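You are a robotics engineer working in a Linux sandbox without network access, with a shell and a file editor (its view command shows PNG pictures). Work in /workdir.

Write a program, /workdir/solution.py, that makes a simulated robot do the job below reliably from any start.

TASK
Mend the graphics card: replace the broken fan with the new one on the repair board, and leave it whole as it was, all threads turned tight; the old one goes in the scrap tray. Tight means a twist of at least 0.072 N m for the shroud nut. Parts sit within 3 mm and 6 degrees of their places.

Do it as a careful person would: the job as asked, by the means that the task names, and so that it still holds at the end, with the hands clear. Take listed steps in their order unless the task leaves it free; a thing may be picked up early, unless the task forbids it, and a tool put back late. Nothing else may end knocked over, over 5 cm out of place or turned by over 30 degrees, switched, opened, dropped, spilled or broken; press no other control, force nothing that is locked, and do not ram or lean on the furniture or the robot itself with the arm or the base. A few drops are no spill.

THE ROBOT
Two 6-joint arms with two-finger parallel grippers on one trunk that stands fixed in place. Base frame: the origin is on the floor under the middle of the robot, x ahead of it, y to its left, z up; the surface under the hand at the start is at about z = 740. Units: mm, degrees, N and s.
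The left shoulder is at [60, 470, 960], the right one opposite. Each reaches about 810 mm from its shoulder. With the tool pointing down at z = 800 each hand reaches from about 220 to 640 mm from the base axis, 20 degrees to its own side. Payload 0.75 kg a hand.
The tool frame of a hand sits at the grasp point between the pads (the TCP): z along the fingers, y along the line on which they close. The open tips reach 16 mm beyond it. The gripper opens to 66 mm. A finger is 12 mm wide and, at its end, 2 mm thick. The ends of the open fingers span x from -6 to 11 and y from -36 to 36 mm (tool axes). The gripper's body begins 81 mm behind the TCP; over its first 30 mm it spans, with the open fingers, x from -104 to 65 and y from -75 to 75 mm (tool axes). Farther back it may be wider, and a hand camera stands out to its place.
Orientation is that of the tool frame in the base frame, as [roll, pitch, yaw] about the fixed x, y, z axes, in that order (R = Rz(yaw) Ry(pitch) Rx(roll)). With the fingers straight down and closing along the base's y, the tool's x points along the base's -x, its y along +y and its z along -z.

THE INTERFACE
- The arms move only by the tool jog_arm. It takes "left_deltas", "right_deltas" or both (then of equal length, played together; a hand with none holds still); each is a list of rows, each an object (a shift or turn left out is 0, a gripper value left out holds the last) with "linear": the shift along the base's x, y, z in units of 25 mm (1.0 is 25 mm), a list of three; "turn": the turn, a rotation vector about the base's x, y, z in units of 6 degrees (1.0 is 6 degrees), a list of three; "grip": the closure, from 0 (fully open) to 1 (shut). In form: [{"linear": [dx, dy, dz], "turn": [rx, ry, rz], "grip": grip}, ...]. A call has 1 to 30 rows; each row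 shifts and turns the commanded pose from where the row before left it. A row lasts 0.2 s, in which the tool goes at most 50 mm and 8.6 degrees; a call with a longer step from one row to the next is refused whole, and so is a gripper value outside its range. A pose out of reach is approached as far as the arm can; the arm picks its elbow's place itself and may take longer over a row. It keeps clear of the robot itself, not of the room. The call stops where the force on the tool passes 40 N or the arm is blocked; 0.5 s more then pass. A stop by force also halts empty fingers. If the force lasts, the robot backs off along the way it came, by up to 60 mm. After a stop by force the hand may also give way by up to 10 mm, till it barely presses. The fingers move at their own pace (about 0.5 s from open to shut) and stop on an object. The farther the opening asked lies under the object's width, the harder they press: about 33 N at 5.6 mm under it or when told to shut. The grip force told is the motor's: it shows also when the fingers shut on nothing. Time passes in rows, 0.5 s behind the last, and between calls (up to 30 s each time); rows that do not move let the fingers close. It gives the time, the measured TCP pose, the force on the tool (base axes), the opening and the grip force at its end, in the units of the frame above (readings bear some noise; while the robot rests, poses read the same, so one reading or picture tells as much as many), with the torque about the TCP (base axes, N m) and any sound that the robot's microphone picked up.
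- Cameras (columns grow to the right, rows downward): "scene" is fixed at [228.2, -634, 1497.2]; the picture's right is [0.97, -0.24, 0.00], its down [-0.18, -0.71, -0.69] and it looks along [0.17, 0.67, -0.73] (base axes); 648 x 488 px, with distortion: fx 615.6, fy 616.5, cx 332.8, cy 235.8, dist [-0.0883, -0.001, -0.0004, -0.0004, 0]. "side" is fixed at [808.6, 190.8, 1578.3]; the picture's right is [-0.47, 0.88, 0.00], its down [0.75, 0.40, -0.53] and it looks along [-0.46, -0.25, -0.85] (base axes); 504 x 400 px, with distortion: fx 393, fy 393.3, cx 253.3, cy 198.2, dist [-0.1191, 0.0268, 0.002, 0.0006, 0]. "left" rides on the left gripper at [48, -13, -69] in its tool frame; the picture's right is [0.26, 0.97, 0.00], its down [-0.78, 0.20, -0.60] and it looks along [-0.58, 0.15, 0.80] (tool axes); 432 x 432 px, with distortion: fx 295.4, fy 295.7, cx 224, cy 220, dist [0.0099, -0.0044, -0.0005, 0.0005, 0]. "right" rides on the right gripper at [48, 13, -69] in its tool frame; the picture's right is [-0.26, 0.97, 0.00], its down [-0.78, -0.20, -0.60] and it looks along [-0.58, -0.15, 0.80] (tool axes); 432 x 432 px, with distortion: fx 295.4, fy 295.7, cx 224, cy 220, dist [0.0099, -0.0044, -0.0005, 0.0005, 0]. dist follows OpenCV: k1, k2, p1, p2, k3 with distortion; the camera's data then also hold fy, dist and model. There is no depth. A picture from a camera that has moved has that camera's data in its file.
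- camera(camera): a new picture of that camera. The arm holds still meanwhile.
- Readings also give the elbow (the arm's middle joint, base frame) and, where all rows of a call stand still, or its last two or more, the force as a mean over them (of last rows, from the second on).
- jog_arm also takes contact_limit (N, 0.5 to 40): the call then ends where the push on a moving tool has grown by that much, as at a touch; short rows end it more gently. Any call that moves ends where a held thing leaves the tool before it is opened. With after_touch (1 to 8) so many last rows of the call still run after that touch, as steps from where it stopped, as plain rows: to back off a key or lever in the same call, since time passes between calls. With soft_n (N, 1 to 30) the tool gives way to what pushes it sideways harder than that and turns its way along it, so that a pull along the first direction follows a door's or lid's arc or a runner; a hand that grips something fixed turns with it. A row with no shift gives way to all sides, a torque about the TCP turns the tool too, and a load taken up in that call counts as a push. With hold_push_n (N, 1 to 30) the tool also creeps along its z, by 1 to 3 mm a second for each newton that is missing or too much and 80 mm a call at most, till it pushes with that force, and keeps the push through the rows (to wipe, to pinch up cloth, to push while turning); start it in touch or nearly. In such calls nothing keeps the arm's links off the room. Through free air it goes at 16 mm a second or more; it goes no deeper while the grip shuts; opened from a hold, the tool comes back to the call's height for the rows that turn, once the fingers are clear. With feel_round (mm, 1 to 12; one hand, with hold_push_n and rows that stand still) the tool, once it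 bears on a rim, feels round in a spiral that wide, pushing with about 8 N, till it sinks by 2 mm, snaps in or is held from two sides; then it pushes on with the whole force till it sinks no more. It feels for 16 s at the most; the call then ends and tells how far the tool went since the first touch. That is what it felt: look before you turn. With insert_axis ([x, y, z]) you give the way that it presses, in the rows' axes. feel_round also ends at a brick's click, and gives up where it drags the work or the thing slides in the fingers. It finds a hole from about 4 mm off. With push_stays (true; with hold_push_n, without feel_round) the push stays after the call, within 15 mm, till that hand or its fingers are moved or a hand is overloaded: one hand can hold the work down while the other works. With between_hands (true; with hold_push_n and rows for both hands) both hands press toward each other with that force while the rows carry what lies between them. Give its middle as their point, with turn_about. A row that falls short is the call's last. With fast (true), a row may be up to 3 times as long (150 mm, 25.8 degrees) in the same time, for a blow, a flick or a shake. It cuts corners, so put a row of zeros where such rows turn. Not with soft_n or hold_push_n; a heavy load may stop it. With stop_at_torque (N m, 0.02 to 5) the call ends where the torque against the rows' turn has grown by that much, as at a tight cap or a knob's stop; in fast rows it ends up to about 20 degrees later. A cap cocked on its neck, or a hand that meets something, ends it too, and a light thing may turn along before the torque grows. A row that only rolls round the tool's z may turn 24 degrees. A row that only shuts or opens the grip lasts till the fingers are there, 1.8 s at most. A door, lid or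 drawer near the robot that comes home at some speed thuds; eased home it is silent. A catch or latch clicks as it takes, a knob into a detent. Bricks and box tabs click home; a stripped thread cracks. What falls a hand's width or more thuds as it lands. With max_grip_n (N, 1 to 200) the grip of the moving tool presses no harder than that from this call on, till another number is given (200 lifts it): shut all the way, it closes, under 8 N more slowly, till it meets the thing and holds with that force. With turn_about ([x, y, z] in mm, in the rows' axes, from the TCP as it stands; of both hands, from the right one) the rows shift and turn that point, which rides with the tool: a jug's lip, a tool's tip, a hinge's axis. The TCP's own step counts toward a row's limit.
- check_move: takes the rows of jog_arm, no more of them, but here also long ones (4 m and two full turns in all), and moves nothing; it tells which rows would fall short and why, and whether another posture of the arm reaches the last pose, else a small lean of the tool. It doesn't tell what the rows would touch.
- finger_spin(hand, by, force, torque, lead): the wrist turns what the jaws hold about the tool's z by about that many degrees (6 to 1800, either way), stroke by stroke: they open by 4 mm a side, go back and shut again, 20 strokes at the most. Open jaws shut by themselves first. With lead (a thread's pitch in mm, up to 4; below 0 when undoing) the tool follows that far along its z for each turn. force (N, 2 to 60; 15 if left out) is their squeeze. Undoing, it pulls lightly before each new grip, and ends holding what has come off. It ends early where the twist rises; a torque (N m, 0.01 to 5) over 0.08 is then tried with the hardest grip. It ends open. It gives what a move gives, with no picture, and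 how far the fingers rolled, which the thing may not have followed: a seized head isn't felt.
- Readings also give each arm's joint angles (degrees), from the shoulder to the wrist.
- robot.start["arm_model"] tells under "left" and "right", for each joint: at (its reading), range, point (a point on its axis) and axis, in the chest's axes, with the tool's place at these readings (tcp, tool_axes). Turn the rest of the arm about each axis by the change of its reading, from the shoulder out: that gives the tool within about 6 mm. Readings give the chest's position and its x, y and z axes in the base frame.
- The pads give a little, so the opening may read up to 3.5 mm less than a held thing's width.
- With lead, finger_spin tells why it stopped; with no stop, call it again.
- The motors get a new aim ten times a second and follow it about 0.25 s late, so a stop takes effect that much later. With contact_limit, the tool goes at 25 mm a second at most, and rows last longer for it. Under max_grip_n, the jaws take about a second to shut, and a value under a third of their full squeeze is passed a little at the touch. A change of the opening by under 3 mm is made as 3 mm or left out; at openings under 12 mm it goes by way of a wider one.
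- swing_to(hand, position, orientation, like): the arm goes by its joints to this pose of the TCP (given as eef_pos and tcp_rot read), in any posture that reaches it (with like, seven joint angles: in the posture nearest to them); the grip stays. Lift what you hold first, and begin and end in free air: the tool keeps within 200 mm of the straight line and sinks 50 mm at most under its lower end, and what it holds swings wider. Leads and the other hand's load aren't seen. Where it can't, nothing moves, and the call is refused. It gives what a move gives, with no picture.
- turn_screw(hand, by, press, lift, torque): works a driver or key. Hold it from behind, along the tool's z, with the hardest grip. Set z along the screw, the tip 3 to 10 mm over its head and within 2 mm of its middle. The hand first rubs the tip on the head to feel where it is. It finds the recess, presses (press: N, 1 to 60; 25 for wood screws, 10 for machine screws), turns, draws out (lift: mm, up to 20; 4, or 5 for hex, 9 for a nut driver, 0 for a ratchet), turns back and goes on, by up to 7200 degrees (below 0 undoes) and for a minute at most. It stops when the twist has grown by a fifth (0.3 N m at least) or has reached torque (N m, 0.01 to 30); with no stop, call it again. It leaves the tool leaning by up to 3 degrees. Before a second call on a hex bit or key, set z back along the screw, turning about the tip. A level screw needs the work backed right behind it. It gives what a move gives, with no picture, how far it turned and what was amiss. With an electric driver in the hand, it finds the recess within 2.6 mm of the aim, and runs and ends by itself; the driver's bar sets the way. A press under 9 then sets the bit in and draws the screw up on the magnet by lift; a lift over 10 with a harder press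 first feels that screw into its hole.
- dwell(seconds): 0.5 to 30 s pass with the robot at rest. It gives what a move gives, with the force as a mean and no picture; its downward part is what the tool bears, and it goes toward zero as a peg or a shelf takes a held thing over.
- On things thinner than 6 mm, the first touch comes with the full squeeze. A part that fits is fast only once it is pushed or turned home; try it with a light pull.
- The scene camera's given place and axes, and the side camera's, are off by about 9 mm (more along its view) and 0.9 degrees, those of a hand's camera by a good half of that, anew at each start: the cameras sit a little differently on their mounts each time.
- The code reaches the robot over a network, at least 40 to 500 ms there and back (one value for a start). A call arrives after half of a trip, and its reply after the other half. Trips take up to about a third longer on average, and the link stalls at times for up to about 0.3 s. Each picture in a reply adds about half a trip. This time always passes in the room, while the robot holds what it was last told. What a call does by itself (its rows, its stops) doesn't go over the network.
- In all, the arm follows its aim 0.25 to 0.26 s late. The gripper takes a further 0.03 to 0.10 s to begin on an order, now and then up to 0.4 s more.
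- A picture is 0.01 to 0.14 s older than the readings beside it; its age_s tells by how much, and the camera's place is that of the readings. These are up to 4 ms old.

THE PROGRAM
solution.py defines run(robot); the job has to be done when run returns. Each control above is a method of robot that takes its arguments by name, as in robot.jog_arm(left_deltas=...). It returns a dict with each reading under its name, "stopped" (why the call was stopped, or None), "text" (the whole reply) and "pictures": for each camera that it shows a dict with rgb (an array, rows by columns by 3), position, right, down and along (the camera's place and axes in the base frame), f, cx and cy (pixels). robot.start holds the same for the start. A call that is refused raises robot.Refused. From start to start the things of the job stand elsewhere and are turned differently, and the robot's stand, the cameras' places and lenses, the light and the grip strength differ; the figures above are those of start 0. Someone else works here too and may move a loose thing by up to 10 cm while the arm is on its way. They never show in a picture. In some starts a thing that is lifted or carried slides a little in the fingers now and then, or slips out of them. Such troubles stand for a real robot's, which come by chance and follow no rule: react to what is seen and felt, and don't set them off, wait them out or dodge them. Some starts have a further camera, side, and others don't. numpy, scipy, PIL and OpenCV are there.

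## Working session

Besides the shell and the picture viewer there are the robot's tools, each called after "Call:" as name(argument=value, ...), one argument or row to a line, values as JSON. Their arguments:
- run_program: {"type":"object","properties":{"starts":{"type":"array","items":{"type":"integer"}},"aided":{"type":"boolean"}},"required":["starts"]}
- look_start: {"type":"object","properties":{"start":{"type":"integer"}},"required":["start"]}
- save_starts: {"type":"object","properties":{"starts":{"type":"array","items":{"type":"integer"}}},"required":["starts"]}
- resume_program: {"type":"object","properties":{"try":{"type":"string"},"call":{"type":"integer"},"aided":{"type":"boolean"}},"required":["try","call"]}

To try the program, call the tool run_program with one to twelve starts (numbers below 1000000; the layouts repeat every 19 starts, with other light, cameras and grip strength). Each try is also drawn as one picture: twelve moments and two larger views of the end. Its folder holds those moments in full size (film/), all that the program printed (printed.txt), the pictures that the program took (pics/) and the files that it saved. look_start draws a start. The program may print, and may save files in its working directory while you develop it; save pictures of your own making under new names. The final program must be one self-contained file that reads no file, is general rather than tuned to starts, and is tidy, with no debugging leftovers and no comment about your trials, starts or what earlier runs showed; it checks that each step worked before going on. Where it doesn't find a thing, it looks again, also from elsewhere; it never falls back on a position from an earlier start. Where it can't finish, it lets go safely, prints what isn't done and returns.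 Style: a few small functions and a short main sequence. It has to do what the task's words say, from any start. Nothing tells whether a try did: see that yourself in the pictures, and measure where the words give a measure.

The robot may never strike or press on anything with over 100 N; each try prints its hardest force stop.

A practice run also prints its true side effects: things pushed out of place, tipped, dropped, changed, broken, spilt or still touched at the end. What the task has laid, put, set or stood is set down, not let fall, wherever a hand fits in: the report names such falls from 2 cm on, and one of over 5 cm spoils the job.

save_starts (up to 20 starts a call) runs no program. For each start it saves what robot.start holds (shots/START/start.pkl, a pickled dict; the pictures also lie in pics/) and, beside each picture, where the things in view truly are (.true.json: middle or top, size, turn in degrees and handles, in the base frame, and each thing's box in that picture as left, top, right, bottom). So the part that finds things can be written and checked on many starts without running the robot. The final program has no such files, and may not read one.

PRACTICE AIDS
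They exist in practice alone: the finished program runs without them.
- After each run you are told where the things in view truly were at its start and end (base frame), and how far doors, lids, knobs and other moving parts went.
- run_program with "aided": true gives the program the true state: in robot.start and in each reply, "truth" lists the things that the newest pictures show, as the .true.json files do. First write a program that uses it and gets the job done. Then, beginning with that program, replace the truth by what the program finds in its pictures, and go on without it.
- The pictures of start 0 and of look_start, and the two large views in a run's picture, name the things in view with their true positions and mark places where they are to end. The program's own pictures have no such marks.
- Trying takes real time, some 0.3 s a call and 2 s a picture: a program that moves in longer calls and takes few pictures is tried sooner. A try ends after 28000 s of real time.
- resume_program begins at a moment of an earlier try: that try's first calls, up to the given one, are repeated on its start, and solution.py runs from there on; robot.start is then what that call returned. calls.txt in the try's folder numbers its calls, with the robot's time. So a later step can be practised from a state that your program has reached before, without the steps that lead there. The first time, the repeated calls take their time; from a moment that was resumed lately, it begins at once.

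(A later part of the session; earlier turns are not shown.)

```bash
cd /workdir && ls dev | head -150 && wc -l dev/core.py dev/job.py solution.py && cat dev/mk.sh
```

```text
a.txt
an1.py
arm0.py
b.txt
bad.pkl
bad2.pkl
base.py
calls.py
capt.pkl
core.py
core_v1.py
core_v10.py
core_v11.py
core_v12.py
core_v13.py
core_v14.py
core_v15.py
core_v16.py
core_v2.py
core_v3.py
core_v4.py
core_v5.py
core_v6.py
core_v7.py
core_v8.py
core_v9.py
crop.py
dbg.py
even.pkl
exp1.py
exp2.py
exp3.py
exp3lib.py
exp4.py
exp5.py
exp6.py
exp7.py
exp8.py
exp9.py
fallback_033.py
fallback_037.py
fallback_038.py
final_040.py
final_051.py
fing.pkl
fit004.pkl
jm.py
job.py
job_v10.py
job_v11.py
job_v12.py
job_v13.py
job_v14.py
job_v15.py
job_v16.py
job_v3.py
job_v4.py
job_v5.py
job_v6.py
job_v7.py
job_v8.py
job_v9.py
joints.py
lags.pkl
lib.py
lib2.py
mk.sh
mont.py
mount004.pkl
mp.py
nuts.pkl
nutset.pkl
nutset2.pkl
o.png
ov.py
plot.py
r46.pkl
show.py
snaplib.py
t1.py
t10.py
t11.py
t12.py
t13.py
t14.py
t15.py
t2.py
t20.py
t21.py
t22.py
t23.py
t24.py
t25.py
t26.py
t27.py
t28.py
t3.py
t30.py
t31.py
t32.py
t33.py
t34.py
t35.py
t36.py
t37.py
t38.py
t4.py
t40.py
t41.py
t42.py
t43.py
t44.py
t45.py
t46.py
t47.py
t48.py
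t49.py
t5.py
t50.py
t51.py
t52.py
t53.py
t54.py
t55.py
t56.py
t57.py
t6.py
t60.py
t61.py
t62.py
t63.py
t64.py
t65.py
t66.py
t67.py
t68.py
t7.py
t70.py
t71.py
t72.py
t73.py
t74.py
t8.py
t80.py
t81.py
t82.py
t83.py
t84.py
t85.py
t86.py
   717 dev/core.py
   551 dev/job.py
  1196 solution.py
  2464 total
#!/bin/bash
# usage: mk.sh ["RESUME=('020_start9',3)" ...]
cd /workdir; (cat dev/core.py dev/job.py; for a in "$@"; do echo "$a"; done; cat dev/dbg.py) > solution.py; python3 -m py_compile solution.py && python3 -m pyflakes solution.py 2>/dev/null | head
```

```bash
cd /workdir && cat dev/job.py
```

```text
# ---------------------------------------------------------------- the job

STUD_TOP = 48.3   # the studs' height over the board
THREAD = 6        # turns from the start of a stud's thread to the shroud
TWIST = 0.1       # N m to which a nut is tightened, if the fingers' grip allows
ENOUGH = 0.08     # N m that it has to meet in any case


class Job:
    """The things on the repair board, and what the two arms do with them, one arm at a time."""

    def __init__(self, robot):
        self.robot = robot
        self.arms = [Arm(robot, "left"), Arm(robot, "right")]
        self.card, self.tray, self.shroud = Card("card"), Tray("scrap tray"), Shroud("shroud", flat((0, 0, 28)))
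        self.good, self.old, self.new = self.fans = [Fan("good fan"), BrokenFan("broken fan"), Fan("new fan")]
        self.nuts = [Nut(side + " nut", raised(flat(stud), 46)) for side, stud in zip(("left", "right"), STUDS)]
        self.remedies = {Nut: {ToppledNut("toppled nut"): self.stand_up},
                         Shroud: {LeaningShroud("leaning shroud"): self.lay_flat,
                                  UpturnedShroud("upturned shroud"): self.turn_over}}
        self.card.pose = np.eye(4)

    def others(self, thing):
        things = [self.card, self.tray, self.shroud] + self.fans + self.nuts
        return [other for other in things if other is not thing and other.pose is not None and not other.lost]

    @property
    def marks(self):
        """The things that show where the card is."""
        seated = [thing for thing in [self.shroud] + self.fans if thing.seated and thing is not self.arm.load]
        return [self.shroud] if self.shroud in seated else [self.card] + seated

    # -------- finding room

    def headroom(self, points, margin, thing):
        """How far points are above whatever else than the thing stands under them, or within a margin."""
        least = np.inf
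        for other in self.others(thing):
            local = carry(inv(other.pose), points)
            for x, y, *size in other.blocks:
                near = (np.abs(local[:, :2] - (x, y)) < np.array(size[:2]) / 2 + margin).all(1)
                least = min(least, local[near, 2].min(initial=np.inf) - size[2])
        return least

    def cramped(self, tool, thing):
        """0 where the hand, opened for the thing, has plenty of room, up to 3 where it has none."""
        return sum(self.headroom(carry(tool, hand_points(thing.opening)), margin, thing) < 0 for margin in (0, 2, 4))

    def choose(self, thing, goals, most):
        """The arm, turn, shift and lean that best take a thing and bring it to the goals, if any do."""
        best, least = None, np.inf
        for arm, (turn, shift), lean in product(self.arms, thing.grips, range(0, most + 1, 4)):
            tool = thing.pose @ arm.grip(thing, turn, shift, lean)
            later = arm.grip(thing, wrapped(turn, thing.symmetry), shift, lean)
            stretch = max(arm.stretch(T) for T in [tool] + [goal @ later for goal in goals])
            if stretch <= 1:
                askew = lean + abs(shift) / 2 + abs(wrapped(heading(tool) - arm.yaw)) / 3
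                cost = 100 * self.cramped(tool, thing) + askew + stretch
                if cost < least:
                    best, least = (arm, turn, shift, lean), cost
        return best

    def free_spot(self, thing, turn, holds):
        """A pose on the board, near the thing and not close to the trunk, at which each arm can hold it."""
        places = np.mgrid[BOARD[0, 0]:BOARD[1, 0]:5, BOARD[0, 1]:BOARD[1, 1]:5].reshape(2, -1).T
        half = carry(flat(yaw=turn), thing.corners)[:, :2].max(0)
        room = np.where(((places - half > BOARD[0] + 5) & (places + half < BOARD[1] - 5)).all(1), 22.0, 0)
        for other in self.others(thing):
            corners = carry(other.pose, other.corners)[:, :2]
            room = np.minimum(room, np.maximum(corners.min(0) - places - half, places - half - corners.max(0)).max(1))
        ahead = places[:, 0] + self.arm.in_base(self.card.pose)[0, 3]
        cost = norm(places - thing.pose[:2, 3], axis=1) + (340 - ahead).clip(0) - 30 * room
        for place in places[room > 6][np.argsort(cost[room > 6])]:
            spot = flat((*place, 0), turn)
            if all(arm.stretch(spot @ grip) < 0.99 and not self.cramped(spot @ grip, thing) for arm, grip in holds):
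                return spot
        raise Mishap(f"no room for the {thing.name}")

    # -------- getting about and looking

    def use(self, arm):
        if arm is not self.arm:
            self.withdraw()
            self.arm = arm

    def rise(self):
        arm = self.arm
        clear = raised(arm.tool, max(95 - arm.tool[2, 3], 0))
        if arm.halted:
            arm.steer(clear, 10, free=False)
            arm.swing(raised(clear, 10))
        else:
            arm.go(clear, 5, 10)
        arm.unroll()

    def look(self):
        return self.arm.locate(self.arm.picture(), self.marks)

    def look_at(self, place, height):
        """A picture of a place from above, or from as near to there as the arm gets."""
        arm = self.arm
        above = downward((place[0], place[1] + arm.sign * (0.3 * height - 25), height), arm.yaw)
        above[0, 3] += max(255 - arm.in_base(above)[0, 3], 0)
        way = [between(above, arm.rest, 0, share) for share in np.linspace(0, 1, 40)]
        arm.go(next((T for T in way if arm.stretch(T) <= 1), arm.rest), 5, 40)
        return arm.picture()

    def sightings(self, things, picture, levels):
        """The poses at which the picture shows something with the outline of one of these things."""
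        view, seen = self.arm.view, []
        for other in self.others(things[0]):
            if other in self.fans + self.nuts:
                picture.hide(view @ other.pose, other.corners)
        for thing, level in product(things, levels):
            for guess in thing.spot(picture, view, level):
                leaning = tilt(guess) > 1
                T, share = thing.refit(picture, view, guess, (6, 7, 7, 14, 5, 3) if leaning else (3, 3, 3, 2, 2, 3))
                if share > 0.8 * thing.sure:
                    seen.append((share / thing.sure - 0.15 * leaning, thing, T))
        return [(thing, T) for _, thing, T in sorted(seen, key=lambda s: -s[0])]

    def find(self, things, near, levels=(0,), only=None):
        """Looks for one of these things around a place and then all over the board, and makes sure from close by."""
        places = [(near[0], near[1] + y) for y in (0, 90, -90)]
        places += sorted([(20, y) for y in range(-260, 261, 130)], key=lambda place: abs(place[1] - near[1]))
        for place in places:
            aside = self.arm.in_base(flat((*place, 0)))[1, 3] + 50 * self.arm.sign
            self.use(only or self.arms[int(aside < 0)])
            self.arm.open(66)
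            for thing, guess in self.sightings(things, self.look_at(place, 200), levels):
                picture = self.look_at(guess[:2, 3], guess[2, 3] + 100 + thing.size.max() / 3)
                perched = guess[2, 3] > 15   # on the card a thing may lie askew, and a fan hardly stands out
                spread = (4, 4, 5, 7, 7, 3) if perched else (4, 4, 3, 2, 2, 3)
                T, share = thing.refit(picture, self.arm.view, guess, spread)
                if share > (0.78 if perched and thing in self.fans else 0.9) * thing.sure:
                    thing.pose, thing.lost = T, False
                    return thing
        raise Mishap(f"the {things[0].name} is nowhere to be seen")

    def sees(self, thing, spread):
        """Whether a new picture shows the thing near its pose, which is then corrected."""
        picture = self.arm.picture()
        self.arm.locate(picture, self.marks)
        T, share = thing.refit(picture, self.arm.view, thing.pose, spread)
        if share > thing.sure - 0.27:
            thing.pose = T
        return thing.pose is T

    def confirm(self, thing, spread):
        thing.lost = not self.sees(thing, spread)
        if thing.lost:
            raise Mishap(f"the {thing.name} is not where it was")

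    def regain(self, thing):
        """Finds a lost thing, on the board or on the card; if it has fallen over, it is set right."""
        remedies = self.remedies.get(type(thing), {})
        levels = [0] if thing.seat is None else [0, thing.seat[2, 3]]
        for _ in range(4):
            if not thing.lost:
                return
            form = self.find([thing, *remedies], thing.pose[:2, 3], levels)
            thing.pose = form.pose @ form.upright
            thing.lost = form is not thing and tilt(thing.pose) > 12
            if thing.lost:
                remedies[form](form)
                thing.pose = form.pose
        raise Mishap(f"the {thing.name} has fallen over")

    def find_card(self, arm):
        """Ties an arm's frame to the card, by the shroud."""
        self.find([self.shroud], (0, 0), [28], arm)
        arm.anchor(flat((*self.shroud.pose[:2, 3], 0), heading(self.shroud.pose)))
        self.shroud.pose = self.shroud.seat
        self.look()
        if not all(arm.locate(self.look_at((0, arm.sign * y), 110), self.marks) for y in (150, 90, 30)):
            raise Mishap("the card does not show clearly")

    def find_broken_fan(self):
        """The broken fan is the one whose hub bears the yellow label."""
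        picture = self.look_at((0, self.arm.sign * 30), 110)
        seats = [flat((0, y, 26)) for y in (-31, 31)]
        hubs = [picture.sample("warm", self.arm.view @ seat, ring((0, 0, 11.65), 4.5)[:, :3]).mean() for seat in seats]
        if not abs(hubs[0] - hubs[1]) > 25:
            raise Mishap("neither fan shows as the broken one")
        self.good.seat = self.good.pose = seats[int(np.argmin(hubs))]
        self.new.seat = self.old.seat = self.old.pose = seats[int(np.argmax(hubs))]

    # -------- handling

    def pick(self, thing, goals=()):
        """Takes a thing up, with an arm that can also bring it to the goals."""
        choice = self.choose(thing, goals, 32)
        if not choice:
            raise Mishap(f"the {thing.name} is out of reach")
        arm, turn, shift, lean = choice
        own = wrapped(turn, thing.symmetry)
        thing.pose = thing.pose @ flat(yaw=turn - own)
        self.take(arm, thing, arm.grip(thing, own, shift, lean))

    def pinch(self, thing):
        self.arm.open(0, max_grip_n=thing.squeeze)
        thing.lost = not self.arm.holds(thing)
        if thing.lost:
            raise Mishap(f"the fingers missed the {thing.name}")

    def take(self, arm, thing, grip):
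        self.use(arm)
        arm.open(thing.opening)
        for height, within, step, doubt in ((80, 3, 40, 7), (25, 1.5, 10, 3)):
            arm.go(raised(thing.pose @ grip, height), within, step)
            self.confirm(thing, (doubt, doubt, 1.5, 0.7, 0.7, 3))
        arm.go(thing.pose @ grip, 1, 5)
        self.sees(thing, (2, 2, 1.5, 0.7, 0.7, 3))
        arm.lean_on(0)
        self.pinch(thing)
        arm.load, arm.grasp = thing, inv(arm.tool) @ thing.pose
        arm.grasp[1, 3] = 0
        arm.picture()
        depth = carry(inv(arm.grasp), hand_points(arm.width))[:, 2].min()
        if thing in self.fans and abs(depth - thing.depth) > 2.9:
            self.release()
            raise Mishap(f"the fingers took the {thing.name} too high, or too near what lies under it")
        arm.bring(raised(arm.held, 8), 3, 3)

    def ferry(self, goal):
        """Carries the load to above its goal, clear of all on the way even if it slides, and no higher."""
        arm, thing, start = self.arm, self.arm.load, self.arm.held
        start = flat(start[:3, 3] * (1, 1, 0), heading(start))
        way = [between(start, goal, wrapped(heading(goal) - heading(start)), share) for share in np.linspace(0, 1, 30)]
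        foot = np.mgrid[-0.5:0.5:9j, -0.5:0.5:9j, 0:1].reshape(3, -1).T * thing.size
        points = np.vstack([foot, carry(inv(arm.grasp), hand_points(arm.width))])
        tops = [max(T[2, 3] - self.headroom(carry(T, points), 12, thing), 20) for T in way]
        heights = maximum_filter1d(np.round(tops), 3) + 12 + thing.size.max() / 20
        for i, T in enumerate(way):
            T[2, 3] = heights[i]
            if i in (0, len(way) - 1):
                arm.bring(T, 3, 25 if i else 6)
                self.look()
            elif heights[i] > min(heights[i - 1], heights[i + 1]) + 2:
                arm.bring(T, 4, 25)

    def set_down(self, goal):
        arm = self.arm
        arm.bring(raised(goal, 9), 2, 8)
        self.look()
        arm.steer(raised(goal, -3) @ inv(arm.grasp), 2, free=False)
        self.release()

    def hover(self, goal):
        """Brings the load with care to just above where it meets its pins or studs."""
        arm = self.arm
        arm.bring(raised(goal, arm.load.rise + 4), 1.2, 5)
        self.look()
        arm.bring(raised(goal, arm.load.rise + 2), 0.5, 2)

    def press(self, goal, depth):
        """Lowers the load until it bears on something, and tells the hand's height."""
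        self.arm.steer(raised(goal, -depth) @ inv(self.arm.grasp), 1.5, free=False)
        self.arm.jog([{}, {}])
        self.look()
        return self.arm.reading[2, 3]

    def seat(self, thing):
        for _ in range(4):
            self.hover(thing.seat)
            self.press(thing.seat, 5)
            if thing.sits(self.arm.held):
                return self.release()
        raise Mishap(f"the {thing.name} does not go home")

    def let_go(self):
        arm, thing = self.arm, self.arm.load
        thing.pose, arm.load = arm.held, None
        arm.lean_on(0)
        arm.open(thing.opening)
        arm.go(raised(arm.tool, 30), 3, 6)
        return thing

    def release(self):
        """Lets the load go, sees where it lies, and rises."""
        thing = self.let_go()
        doubt = thing.size[0] / 32
        self.confirm(thing, (doubt, doubt, 1.5, 2, 2, 2))
        self.rise()

    def park(self, arms=()):
        """Puts the load on the board, turned as it is, where these arms can take it too."""
        thing, turn = self.arm.load, heading(self.arm.held)
        holds = [(self.arm, inv(self.arm.grasp))] + [(arm, flat(yaw=-turn) @ arm.grip(thing)) for arm in arms]
        spot = self.free_spot(thing, turn, holds)
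        self.ferry(spot)
        self.set_down(spot)

    def fetch(self, thing, goal):
        """Takes a thing to above its goal; where no arm reaches both, one lays it out for the other."""
        if not self.choose(thing, [goal], 16):
            self.pick(thing)
            self.park(self.arms)
        self.pick(thing, [goal])
        self.ferry(goal)

    # -------- setting right what has fallen

    @property
    def free_arm(self):
        """The arm on the side that the tray leaves free."""
        return self.arms[int(self.tray.pose[1, 3] > 0)]

    def lay_out(self, thing, turn, holds):
        """Puts a thing where the free arm reaches all these holds, and takes it there with the first."""
        spot = self.free_spot(thing, turn, [(self.free_arm, hold) for hold in holds])
        self.fetch(thing, spot)
        self.set_down(spot)
        self.take(self.free_arm, thing, holds[0])
        return spot

    def stand_up(self, nut):
        """Takes a toppled nut with the hand leaning one way and sets it down leaning the other way."""
        arm = self.free_arm
        grip = arm.grip(nut, -90 - arm.yaw, -5 * arm.sign, -34)
        standing = pose((0, 0, 1), (10, 0, 0)) @ inv(nut.upright)
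        goal = self.lay_out(nut, 90 - 145 * arm.sign, [grip, standing @ grip]) @ standing
        for height in (40, 7):
            arm.bring(raised(goal, height), 2, 8)
        arm.steer(raised(goal, -4) @ inv(arm.grasp), 1.5, free=False)
        self.let_go()
        self.rise()

    def lay_flat(self, shroud):
        """Takes the leaning shroud with the camera on its low side, and lays it on the board."""
        tool = shroud.pose @ self.arms[0].grip(shroud, lean=-min(tilt(shroud.pose), 30))
        tool = raised(tool, max(0.5 - self.headroom(carry(tool, hand_points(shroud.opening)), 2, shroud), 0))
        self.take(min(self.arms, key=lambda arm: arm.stretch(tool)), shroud, inv(shroud.pose) @ tool)
        self.park()

    def turn_over(self, shroud):
        """Raises one end of the upturned shroud past the vertical; lowered from there, it turns in the fingers."""
        arm, way = self.free_arm, []
        for angle in range(15, 176, 10):
            _, y, z = carry(pose((0, -78, 18 if angle < 105 else -2), (-angle, 0, 0)), (0, -144, 0))
            lean = np.interp(angle, (0, 105, 180), (-30, 75, 25))
            way.append(downward((0, arm.sign * max(y, -68), z), arm.yaw, lean) @ pose((0, 0, 5) - TIPS))
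        spot = self.lay_out(shroud, 0, [arm.grip(shroud, 0, -66 * arm.sign, -30)] + way)
        for T in way:
            arm.steer(spot @ T, 6, free=False)
            if arm.halted or not arm.holds(shroud):
                raise Mishap("the shroud does not turn over")
        self.let_go().pose = spot
        self.rise()

    def recover(self):
        """Ends with an empty hand, clear of the work; what it held has to be found anew."""
        arm, thing = self.arm, self.arm.load
        if thing:
            if arm.holds(thing):
                self.park()
            thing.pose, thing.lost, arm.load = arm.held, True, None
        arm.open(arm.width + 14)
        self.rise()

    # -------- turning nuts

    def reach_nut(self, nut):
        self.use(min(self.arms, key=lambda arm: arm.stretch(nut.seat @ arm.grip(nut))))
        self.arm.open(nut.opening)
        for height, within, step in ((110, 2, 40), (85, 1, 10)):
            self.arm.go(downward((*nut.seat[:2, 3], height), self.arm.yaw), within, step)
            if not self.look():
                raise Mishap("the card is not where it was")

    def take_nut(self, nut, roll, height, press):
        """A new grip on a nut on its stud, with the wrist rolled to an angle."""
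        arm = self.arm
        arm.open(nut.opening)
        arm.lean_on(0)
        if arm.tool[2, 3] < 62.5:   # the fingertips must not sweep the shroud
            arm.go(downward((*nut.seat[:2, 3], 66), heading(arm.tool)), 1.5, 4)
        arm.roll_to(roll)
        arm.go(downward((*nut.seat[:2, 3], np.clip(height, 63, 67)), heading(arm.tool)), 0.9, 4)
        self.pinch(nut)
        arm.lean_on(press)

    def unscrew(self, nut):
        """Turns a nut off its thread and lifts it, without letting go after the last stroke."""
        self.reach_nut(nut)
        arm, home = self.arm, self.arm.rolled
        for stroke in range(8):
            self.take_nut(nut, ROLL, 63 + 0.65 * stroke, 2)
            arm.roll_to(-ROLL if stroke < 7 else home)
            if stroke > 4 and arm.tool[2, 3] > 69.5:
                break
        arm.roll_to(home)
        arm.load, arm.grasp = nut, inv(downward((0, 0, 22), arm.yaw))
        self.lift_off(nut)

    def lift_off(self, nut):
        """Lifts a nut straight up from its stud; if it holds back or the card comes along, it goes back down."""
        arm, start = self.arm, self.arm.tool
        for height in (4, 7, 10):
            arm.steer(raised(start, height), 2, free=False)
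            T, _ = self.shroud.refit(arm.picture(), arm.view, self.shroud.pose, (1, 1, 3, 2, 2, 1))
            lifted = (T - self.shroud.pose)[2] @ (*nut.seat[:2, 3], 0, 1)
            if lifted > 2.5 or arm.tool[2, 3] < start[2, 3] + height - 6 or not arm.holds(nut):
                arm.steer(raised(start, -4), 1.5, free=False)
                self.release()
                raise Mishap(f"the {nut.name} hangs on its thread")

    def start_nut(self, nut):
        """Dabs a nut around the top of its stud until it sinks onto the thread.

        It is first pressed on off the middle. The height that it then seems to have tells by how
        much the camera misjudges its distance, and so its place.
        """
        arm, aside = self.arm, flat((4, 0, 0)) @ nut.seat
        self.hover(aside)
        heights = [self.press(aside, 2.5)]
        sight = carry(arm.held, (0, 0, 15)) - (arm.tool @ arm.mount)[:3, 3]
        error = sight / sight[2] * np.clip(arm.held[2, 3] - STUD_TOP, -4, 2)
        top = flat(error + (*nut.seat[:2, 3], STUD_TOP))
        self.hover(raised(top, -2))
        drift = np.zeros(3)
        for dab in range(12):
            goal = top @ flat(0.6 * dab ** 0.5 * np.array([np.cos(2.4 * dab), np.sin(2.4 * dab), 0]))
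            aim = flat(-drift) @ goal
            if dab:
                arm.steer(raised(aim, -0.5) @ inv(arm.grasp), 1, free=False)
            heights.append(self.press(aim, 4.5))
            if heights[-1] < max(heights[-3:]) - 1.7 and nut.sits(arm.held):
                return self.release()
            drift[:2] = (drift[:2] + 0.5 * gap(arm.held, goal)[:2]).clip(-3, 3)
        self.lift_off(nut)
        raise Mishap(f"the {nut.name} does not find its thread")

    def resists(self, nut, twist):
        """Whether a slow turn with a new grip meets this twist."""
        arm = self.arm
        arm.open(22)
        if arm.rolled > ROLL - 30:
            arm.roll_to(ROLL - 60)
        arm.open(0)
        return arm.holds(nut) and arm.roll_to(arm.rolled + 30, 2, stop_at_torque=twist)

    def tighten(self, nut):
        """Runs a nut down until the twist rises, and makes sure that it is the nut that resists."""
        self.reach_nut(nut)
        arm = self.arm
        for stroke in range(12):
            self.take_nut(nut, -ROLL, 67 - 0.55 * stroke, 3)
            snug = arm.roll_to(ROLL - 32, 10, stop_at_torque=ENOUGH)
            nut.turns += (arm.rolled + ROLL) / 360
            if snug:
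                break
        tight = self.resists(nut, TWIST) or self.resists(nut, ENOUGH)
        rubbing = carry(inv(self.shroud.seat) @ arm.tool, TIPS)[2] < self.shroud.size[2] + 3
        arm.open(nut.opening)
        self.rise()
        if not tight or rubbing or nut.turns < THREAD - 1:
            raise Mishap(f"the {nut.name} is not tight")

    # -------- steps

    def prepare(self):
        for arm in self.arms[::-1]:
            arm.swing(arm.rest)
            if arm.calibrate() < 0.6:
                raise Mishap(f"the {arm.side} camera does not show its fingers")

    def survey(self):
        for arm in self.arms:
            self.find_card(arm)
        self.find_broken_fan()
        self.find([self.tray], (20, -230))
        self.find([self.new], (20, 230))
        for nut in self.nuts:
            nut.pose = nut.seat

    def take_off(self, thing):
        self.regain(thing)
        if thing in self.nuts and thing.seated:
            self.unscrew(thing)
        elif (np.abs(thing.pose[:2, 3]) < (self.card.size + thing.size)[:2] / 2).all():
            self.pick(thing)
        if self.arm.load:
            self.park()

    def in_tray(self, fan):
        return (np.abs((inv(self.tray.pose) @ fan.pose)[:3, 3]) < (30, 40, 9)).all()

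    def scrap(self, fan):
        self.regain(self.tray)
        self.regain(fan)
        if not self.in_tray(fan):
            x, y = self.tray.pose[:2, 3]
            self.fetch(fan, flat((x, y + 15 * np.sign(y), 4)))   # from here the fan does not hide the far rim
            self.confirm(self.tray, (7, 7, 1.5, 0.5, 0.5, 4))
            self.set_down(flat((*self.tray.pose[:2, 3], 4)))
            self.confirm(self.tray, (7, 7, 1.5, 0.5, 0.5, 4))
        if not self.in_tray(fan):
            raise Mishap(f"the {fan.name} is not in the tray")

    def install(self, thing):
        self.regain(thing)
        if not thing.seated:
            self.fetch(thing, thing.seat)
            (self.start_nut if thing in self.nuts else self.seat)(thing)
        if not thing.seated:
            raise Mishap(f"the {thing.name} is not seated")

    def fasten(self, nut):
        self.install(nut)
        self.tighten(nut)

    def withdraw(self):
        """Takes the arm to its rest; what it still holds is first lowered until it bears on something."""
        arm = self.arm
        while arm.load:
            height = arm.tool[2, 3]
            arm.steer(raised(arm.tool, -8), 2, free=False)
            if arm.tool[2, 3] > height - 3:
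                self.let_go()
                self.rise()
        arm.go(arm.rest, 10, 40)

    def persist(self, step, *things):
        """Does a step, anew after each mishap."""
        for attempt in range(8):
            try:
                if attempt:
                    self.recover()
                step(*things)
                return True
            except (Mishap, self.robot.Refused) as mishap:
                print(mishap)
        return False


def run(robot):
    job = Job(robot)
    left, right = job.nuts
    in_order = [(job.prepare,), (job.survey,), (job.take_off, left), (job.take_off, right), (job.take_off, job.shroud),
                (job.scrap, job.old), (job.install, job.new), (job.install, job.shroud)]
    each_alone = [(job.install, left), (job.install, right), (job.fasten, right), (job.fasten, left)]
    stuck = False
    for step, *things in in_order + each_alone:
        if stuck or not job.persist(step, *things):
            print("not done:", step.__name__.replace("_", " "), *(thing.name for thing in things))
            stuck = stuck or not job.persist(job.recover) or (step, *things) in in_order
    job.persist(job.withdraw)
```

```bash
cd /workdir && sed -n 1,380p dev/core.py
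```

```text
"""Replaces the broken fan of a graphics card.

The nuts and the shroud come off, the broken fan goes into the scrap tray, the new one takes its
seat, and the shroud and the nuts go back on and are tightened. Things are found by fitting their
outlines to the pictures of the hand cameras; the same fits correct the arms' own readings.
"""
from itertools import product

import cv2
import numpy as np
from numpy.linalg import inv, norm
from scipy.linalg import eigh
from scipy.ndimage import gaussian_filter1d, map_coordinates, maximum_filter1d
from scipy.spatial.transform import Rotation


class Mishap(Exception):
    """A step did not go as it was meant to."""


# ---------------------------------------------------------------- poses

def pose(place=(0, 0, 0), turn=(0, 0, 0)):
    """A 4 x 4 pose from a place and a rotation vector in degrees."""
    T = np.eye(4)
    T[:3, :3] = cv2.Rodrigues(np.radians(np.array(turn, float)))[0]
    T[:3, 3] = place
    return T


def turn_of(R):
    return Rotation.from_matrix(R[:3, :3]).as_rotvec(degrees=True)


def gap(goal, T):
    """The shift and the turn that take pose T to the goal."""
    return np.r_[goal[:3, 3] - T[:3, 3], turn_of(goal[:3, :3] @ T[:3, :3].T)]


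def carry(T, points):
    return np.asarray(points, float) @ T[:3, :3].T + T[:3, 3]


def raised(T, height):
    return pose((0, 0, height)) @ T


def flat(place=(0, 0, 0), yaw=0):
    return pose(place, (0, 0, yaw))


def downward(place, yaw=0, lean=0):
    """The tool pointing down; a lean takes the wrist to the camera's side."""
    return flat(place, yaw) @ pose(turn=(0, 180 - lean, 0))


def heading(T):
    return np.degrees(np.arctan2(-T[0, 1], T[1, 1]))


def wrapped(angle, period=360):
    return (angle + period / 2) % period - period / 2


def tilt(T):
    return np.degrees(np.arccos(np.clip(T[2, 2], -1, 1)))


def between(A, B, turn, share):
    """The pose part way from A to B, on a way that changes the heading by turn."""
    end = flat(yaw=-turn) @ B
    T = flat(yaw=turn * share) @ pose(turn=gap(end, A)[3:] * share) @ A
    T[:3, 3] = A[:3, 3] + (B[:3, 3] - A[:3, 3]) * share
    return T


# ---------------------------------------------------------------- outlines
# An outline has a row for each sample: point, direction along the edge, direction out of the thing.

def line(a, b, out, step=2.5):
    a, b = np.array(a, float), np.array(b, float)
    count = max(2, int(norm(b - a) / step))
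    share = (np.arange(count)[:, None] + 0.5) / count
    return np.c_[a + (b - a) * share, np.tile(np.r_[(b - a) / norm(b - a), out], (count, 1))]


def ring(middle, radius, sign=1, count=40):
    angle = np.arange(count) * 2 * np.pi / count
    out = np.c_[np.cos(angle), np.sin(angle), 0 * angle]
    return np.c_[np.array(middle) + radius * out, np.cross((0, 0, 1), out), sign * out]


def rectangle(x, y, z, corner):
    return np.vstack([line((s * x, corner - y, z), (s * x, y - corner, z), (s, 0, 0)) for s in (-1, 1)]
                     + [line((corner - x, s * y, z), (x - corner, s * y, z), (0, s, 0)) for s in (-1, 1)])


def hexagon(middle, radius):
    corners = ring(middle, radius, count=6)[:, :3]
    return np.vstack([line(0.85 * a + 0.15 * b, 0.15 * a + 0.85 * b, (a + b) / 2 - middle, 0.8)
                      for a, b in zip(corners, np.roll(corners, 1, 0))])


def facing(outline, eye):
    """Which samples have their wall turned to the eye."""
    sight = eye - outline[:, :3]
    return (sight * outline[:, 6:]).sum(1) > 0.03 * norm(sight, axis=1)


def silhouette(outline, eye, depth):
    """The outline of an upright prism: walls that face the eye end at their foot."""
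    seen = outline.copy()
    seen[facing(outline, eye), 2] -= depth
    return seen


def barrel(radius, end, angles):
    """The sides and the far end of a strip on a cylinder, which runs along y from the origin."""
    arc = radius * np.c_[np.sin(np.radians(angles)), 0 * angles, np.cos(np.radians(angles))]
    rim = arc + (0, end, 0)
    return np.vstack([line(arc[i], rim[i], (s, 0, 0), 1) for i, s in ((0, -1), (-1, 1))]
                     + [line(a, b, (0, np.sign(end), 0), 1) for a, b in zip(rim, rim[1:])])


def moved(outline, T):
    return outline @ np.kron(np.eye(3), T[:3, :3].T) + np.r_[T[:3, 3], np.zeros(6)]


def finger_outline(width):
    edges = []
    for s in (-1, 1):
        y = s * width / 2
        edges += [line((8.7, y + s * 3.1, 14.2), (15.9, y + s * 17.5, -20), (1, s, 1), 1.5),
                  line((-1.9, y + s * 0.15, 13.4), (-21.2, y + s * 5.5, -40), (-1, -s, 0), 2),
                  line((7, y, 16.1), (0.4, y - s * 0.1, 15.9), (0, 0, 1), 0.8)]
    return [("dark", np.vstack(edges))]


def finger_bodies(width):
    corners = np.array([(8.3, 0, 16), (8.3, 2.4, 16), (-1, 0, 16), (-1, 2.4, 16), (20, 5.5, -40),
                        (20, 26, -40), (-21, 5.5, -40), (-27, 7, -56), (-27, 30, -56), (16, 7, -56)])
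    return [(corners + (0, width / 2, 0)) * (1, s, 1) for s in (-1, 1)]


def hand_points(width):
    """Points that need room: along the fingers, under the body and the camera, and on the line of sight."""
    fingers = [np.linspace(body[:4], body[[4, 5, 7, 8]], 14).reshape(-1, 3) for body in finger_bodies(width)]
    x, y = np.mgrid[-112:69:10, -30:31:10].reshape(2, -1)
    sight = np.linspace((14, 0, 14), (52, 0, -60), 14)
    return np.vstack(fingers + [np.c_[x, y, np.interp(x, (-112, 68), (-73, -56))], sight])


# ---------------------------------------------------------------- pictures

BOARD_BLUE = np.float32([0.8, 1, 1.11])   # the repair board's red, green and blue, over its green


def balanced(rgb):
    """A picture without its colour cast, which shows in the blue of the board; glare stays white."""
    blue = rgb[..., 2] - rgb[..., 0]
    bluest = np.percentile(blue, 99)
    board = np.median(rgb[blue >= min(0.6 * bluest, bluest)], 0).clip(1)
    gain = (BOARD_BLUE * board[1] / board).clip(0.8, 1.2)
    return np.minimum(rgb * gain, 255 * gain.min())


class Picture:
    """A camera's picture, with the means to fit outlines to its edges."""

    def __init__(self, data):
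        self.rgb = balanced(data["rgb"].astype(np.float32))
        self.focal = np.array([data["f"], data.get("fy", data["f"])])
        self.centre = np.array([data["cx"], data["cy"]])
        self.dist = np.array(data.get("dist", np.zeros(5)), float)
        self.given = pose(data["position"], turn_of(np.c_[data["right"], data["down"], data["along"]]))
        self.hidden = np.zeros(self.rgb.shape[:2], np.uint8)
        r, g, b = np.moveaxis(self.rgb, 2, 0)
        self.layers = {"red": r - g, "cool": g - r, "warm": r - b, "pale": r, "drab": -np.abs(r - b - 25),
                       "steel": np.minimum(1.2 * r - b - 15, g - r + 30), "dark": -12 * np.sqrt(self.rgb.max(2))}

    def project(self, points):
        """Pixels of points that are given in the camera's frame."""
        k1, k2, p1, p2, k3 = self.dist
        x, y = (points[:, :2] / np.maximum(points[:, 2:], 1)).T
        rr = np.minimum(x * x + y * y, 2)
        radial = 1 + rr * (k1 + rr * (k2 + rr * k3))
        return np.c_[x * radial + 2 * p1 * x * y + p2 * (rr + 2 * x * x),
                     y * radial + 2 * p2 * x * y + p1 * (rr + 2 * y * y)] * self.focal + self.centre

    def hide(self, view, body, windows=()):
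        """Leaves out what lies behind a convex body, but for the windows in it."""
        cover = np.zeros_like(self.hidden)
        for points, value in [(body, 1)] + [(window, 0) for window in windows]:
            hull = cv2.convexHull(self.project(carry(view, points)).clip(-3000, 3000).astype(np.int32))
            cv2.fillConvexPoly(cover, hull, value)
            cv2.polylines(cover, [hull], True, 1, 6)
        self.hidden |= cover

    def shows(self, pixels):
        cell = np.round(pixels).astype(int)
        within = cell.clip(4, np.array(self.hidden.shape[::-1]) - 5)
        return (cell == within).all(1) & (self.hidden[within[:, 1], within[:, 0]] == 0)

    def sample(self, layer, view, points):
        """A layer's values at those of the points that show."""
        pixels = self.project(carry(view, points))
        return map_coordinates(self.layers[layer], pixels[self.shows(pixels)].T[::-1], order=1)

    def trace(self, view, outline):
        """Pixels and outward normals of an outline."""
        pixels, along, out = (self.project(carry(view, outline[:, :3] + 0.2 * step))
                              for step in (0, outline[:, 3:6], outline[:, 6:]))
        normals = (along - pixels)[:, ::-1] * (1, -1)
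        normals *= np.sign((normals * (out - pixels)).sum(1, keepdims=True))
        return pixels, normals / (norm(normals, axis=1, keepdims=True) + 1e-9)

    def edges(self, layer, pixels, normals, reach):
        """How far along each normal the layer falls off; NaN where it doesn't."""
        steps = np.arange(-reach - 2, reach + 2.1, 0.5)
        probes = pixels[:, None] + steps[:, None] * normals[:, None]
        aside = normals[:, None, ::-1] * (1, -1)
        profile = sum(map_coordinates(self.layers[layer], (probes + k * aside).T[::-1], order=1, mode="nearest")
                      for k in (-1, 0, 1)).T / 3
        fall = -2 * gaussian_filter1d(profile, 1.4, axis=1, order=1)
        before, here, after = fall[:, 3:-5], fall[:, 4:-4], fall[:, 5:-3]
        peaks = here * ((here >= before) & (here >= after) & (here > 4)) * np.exp(-0.5 * (steps[4:-4] / reach) ** 2)
        best = np.arange(len(pixels)), peaks.argmax(1)
        bend = np.minimum(before[best] - 2 * here[best] + after[best], -1e-6)
        offset = steps[4:-4][best[1]] + 0.25 * (before[best] - after[best]) / bend
        return np.where(peaks[best] > 0, offset, np.nan)

    def match(self, view, shape, reach):
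        """The visible samples of a shape, with the edge pixels found for them and their normals."""
        found = [np.zeros((0, 7))]
        for layer, outline in shape(inv(view)[:3, 3]):
            pixels, normals = self.trace(view, outline)
            seen = self.shows(pixels)
            if seen.any():
                offset = self.edges(layer, pixels[seen], normals[seen], reach)
                found.append(np.c_[outline[seen, :3], pixels[seen] + offset[:, None] * normals[seen], normals[seen]])
        return np.vstack(found)

    def miss(self, view, found):
        return ((found[:, 3:5] - self.project(carry(view, found[:, :3]))) * found[:, 5:]).sum(1)

    def weakest(self, view, shape):
        """The share of a shape's edges that show, across the direction in which it is least."""
        found = self.match(view, shape, 2)
        normals, hit = found[:, 5:], np.abs(self.miss(view, found)) < 1
        return eigh(normals[hit].T @ normals[hit], normals.T @ normals + np.eye(2) / 2)[0][0]


def fit(sights, guess, spread, reach, start=None):
    """Refines parameters, known as guess with covariance spread, until shapes lie on their edges.

    A sight is (picture, view, shape): view(x) is the shape's pose in the camera's frame, and
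    shape(eye) gives its outlines. Returns the parameters, their covariance, and for how many
    samples, and what share of those in view, an edge lies within a pixel.
    """
    x, prior = np.array(guess if start is None else start, float), inv(spread)
    for reach in [r for r in (20, 14, 10, 7, 5, 3.5, 2.5, 2) if r <= reach]:
        found = [picture.match(view(x), shape, reach) for picture, view, shape in sights]

        def misses(values):
            return np.concatenate([picture.miss(view(values), f) for (picture, view, _), f in zip(sights, found)])

        miss = misses(x)
        known = np.isfinite(miss)
        slope = np.stack([(miss - misses(x + step))[known] / 0.01 for step in np.eye(len(x)) * 0.01], 1)
        change = np.zeros(len(x))
        for scale in reach / np.array([1, 2, 3, 3.5, 3.5]):
            weight = (1 + ((miss[known] - slope @ change) / scale) ** 2) ** -2 / (reach / 2) ** 2
            information = slope.T @ (slope * weight[:, None]) + prior
            change = np.linalg.solve(information, slope.T @ (weight * miss[known]) - prior @ (x - guess))
        x = x + change
    hits = int((np.abs(misses(x)) < 1).sum())
    return x, inv(information), hits, hits / max(len(miss), 1)


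def best_start(sight, guess, spread, count=600):
    """Of many parameters drawn around the guess, those that put the shape most nearly on edges."""
    picture, view, shape = sight
    draws = np.random.default_rng(0).multivariate_normal(guess, spread, count)
    scores = np.zeros(count)
    for layer, outline in shape(inv(view(guess))[:3, 3]):
        smooth = cv2.GaussianBlur(picture.layers[layer], (0, 0), 3)
        slope = np.dstack(np.gradient(smooth)[::-1])
        for i, x in enumerate(draws):
            pixels, normals = picture.trace(view(x), outline)
            seen = picture.shows(pixels)
            columns, rows = np.round(pixels[seen]).astype(int).T
            scores[i] += (-(slope[rows, columns] * normals[seen]).sum(1)).clip(0, 8).sum()
    return draws[np.argsort(-scores)[:6]]


def search(sights, guess, spread):
    """A fit from the best of several starts, for a guess that is only rough."""
    fits = [fit(sights, guess, spread, 14, start) for start in best_start(sights[0], guess, spread)]
    return max(fits, key=lambda result: result[2])


# ---------------------------------------------------------------- things

BOARD = np.array([(-130, -320), (170, 320)])   # the repair board's corners, about the card in its brackets
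STUDS = np.array([(0, 69, 0), (0, -69, 0)])


class Thing:
    """A part or the tray. Its frame lies under its middle; its pose is given in the card's frame.

    Each kind has a size, and a shape: for an eye's place, its outlines, each with the picture
    layer in which it stands out.
    """

    symmetry = 180     # the least turn after which it is the same again
    grips = [(0, 0)]   # the turns and shifts of the hand with which it can be taken
    depth = 3          # how far above its foot the fingertips take it
    squeeze = 20       # the most that the fingers press it, N
    sure = 0.8         # the share of its outline that has to show where it lies free
    windows = ()       # openings through which the camera sees
    props = ()         # the turns at which it can come to lean against something
    upright = pose()   # for the form in which a fallen part lies: that part's own frame

    def __init__(self, name, seat=None):
        self.name, self.seat, self.pose, self.lost = name, seat, None, False

    @property
    def blocks(self):
        """The room that it takes up, as boxes: the middle's x and y, then the size."""
        return [(0, 0, *self.size)]

    @property
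    def width(self):
        """What it measures between the fingers."""
        return self.size[0]

    @property
    def opening(self):
        return min(self.width + 12, 66)

    @property
    def corners(self):
        return np.array([(x, y, z) for x in (-0.5, 0.5) for y in (-0.5, 0.5) for z in (0, 1)]) * self.size

    @property
    def seated(self):
        return self.pose is not None and self.seat is not None and not self.lost and self.sits(self.pose)

    def sits(self, T):
        """Whether a pose is that of its seat."""
        off = gap(T, self.seat)
        return norm(off[:2]) < 3 and off[2] < 1.5 and tilt(T) < 4

    def refit(self, picture, view, start, spread):
        """Its pose near start, and the share of its outline that the picture shows there."""
        sights = [(picture, lambda x: view @ start @ pose(x[:3], x[3:]), self.shape)]
        guess, spread = np.zeros(6), np.diag(spread) ** 2
        x, _, hits, share = fit(sights, guess, spread, 5)
        if share < self.sure:
            farther = search(sights, guess, spread)
            if farther[2] > 1.15 * hits:
                x, _, hits, share = farther
        T = start @ pose(x[:3], x[3:])
        samples = sum(len(outline) for _, outline in self.shape(inv(view @ T)[:3, 3]))
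        return T, min(share, 2 * hits / samples, picture.weakest(view @ T, self.shape) + 0.2)

    def spot(self, picture, view, level=0):
        """Poses at a level, likeliest first, at which its outline follows the picture's edges."""
        pitch = 1 + self.size.max() // 140
        ys, xs = np.mgrid[-420:420:pitch, -240:280:pitch]
        pixels = picture.project(carry(view, np.c_[xs.ravel(), ys.ravel(), np.full(xs.size, level + self.size[2])]))
        yaws = np.arange(0, self.symmetry, 250 * pitch / self.size.max())
        scores = np.zeros((len(yaws),) + xs.shape, np.float32)
        for layer, outline in self.shape(np.array([0, 0, 1e4])):
            plan = cv2.remap(picture.layers[layer], pixels.astype(np.float32).reshape(*xs.shape, 2), None, 1)
            slope = np.array(np.gradient(cv2.GaussianBlur(plan, (0, 0), 1.3))[::-1])
            slope *= picture.shows(pixels).reshape(xs.shape) / (norm(slope, axis=0) + 3)
            for score, yaw in zip(scores, yaws):
                turned = moved(outline, flat(yaw=yaw))
                columns, rows = np.round(turned[:, :2] / pitch + 85).astype(int).T
```

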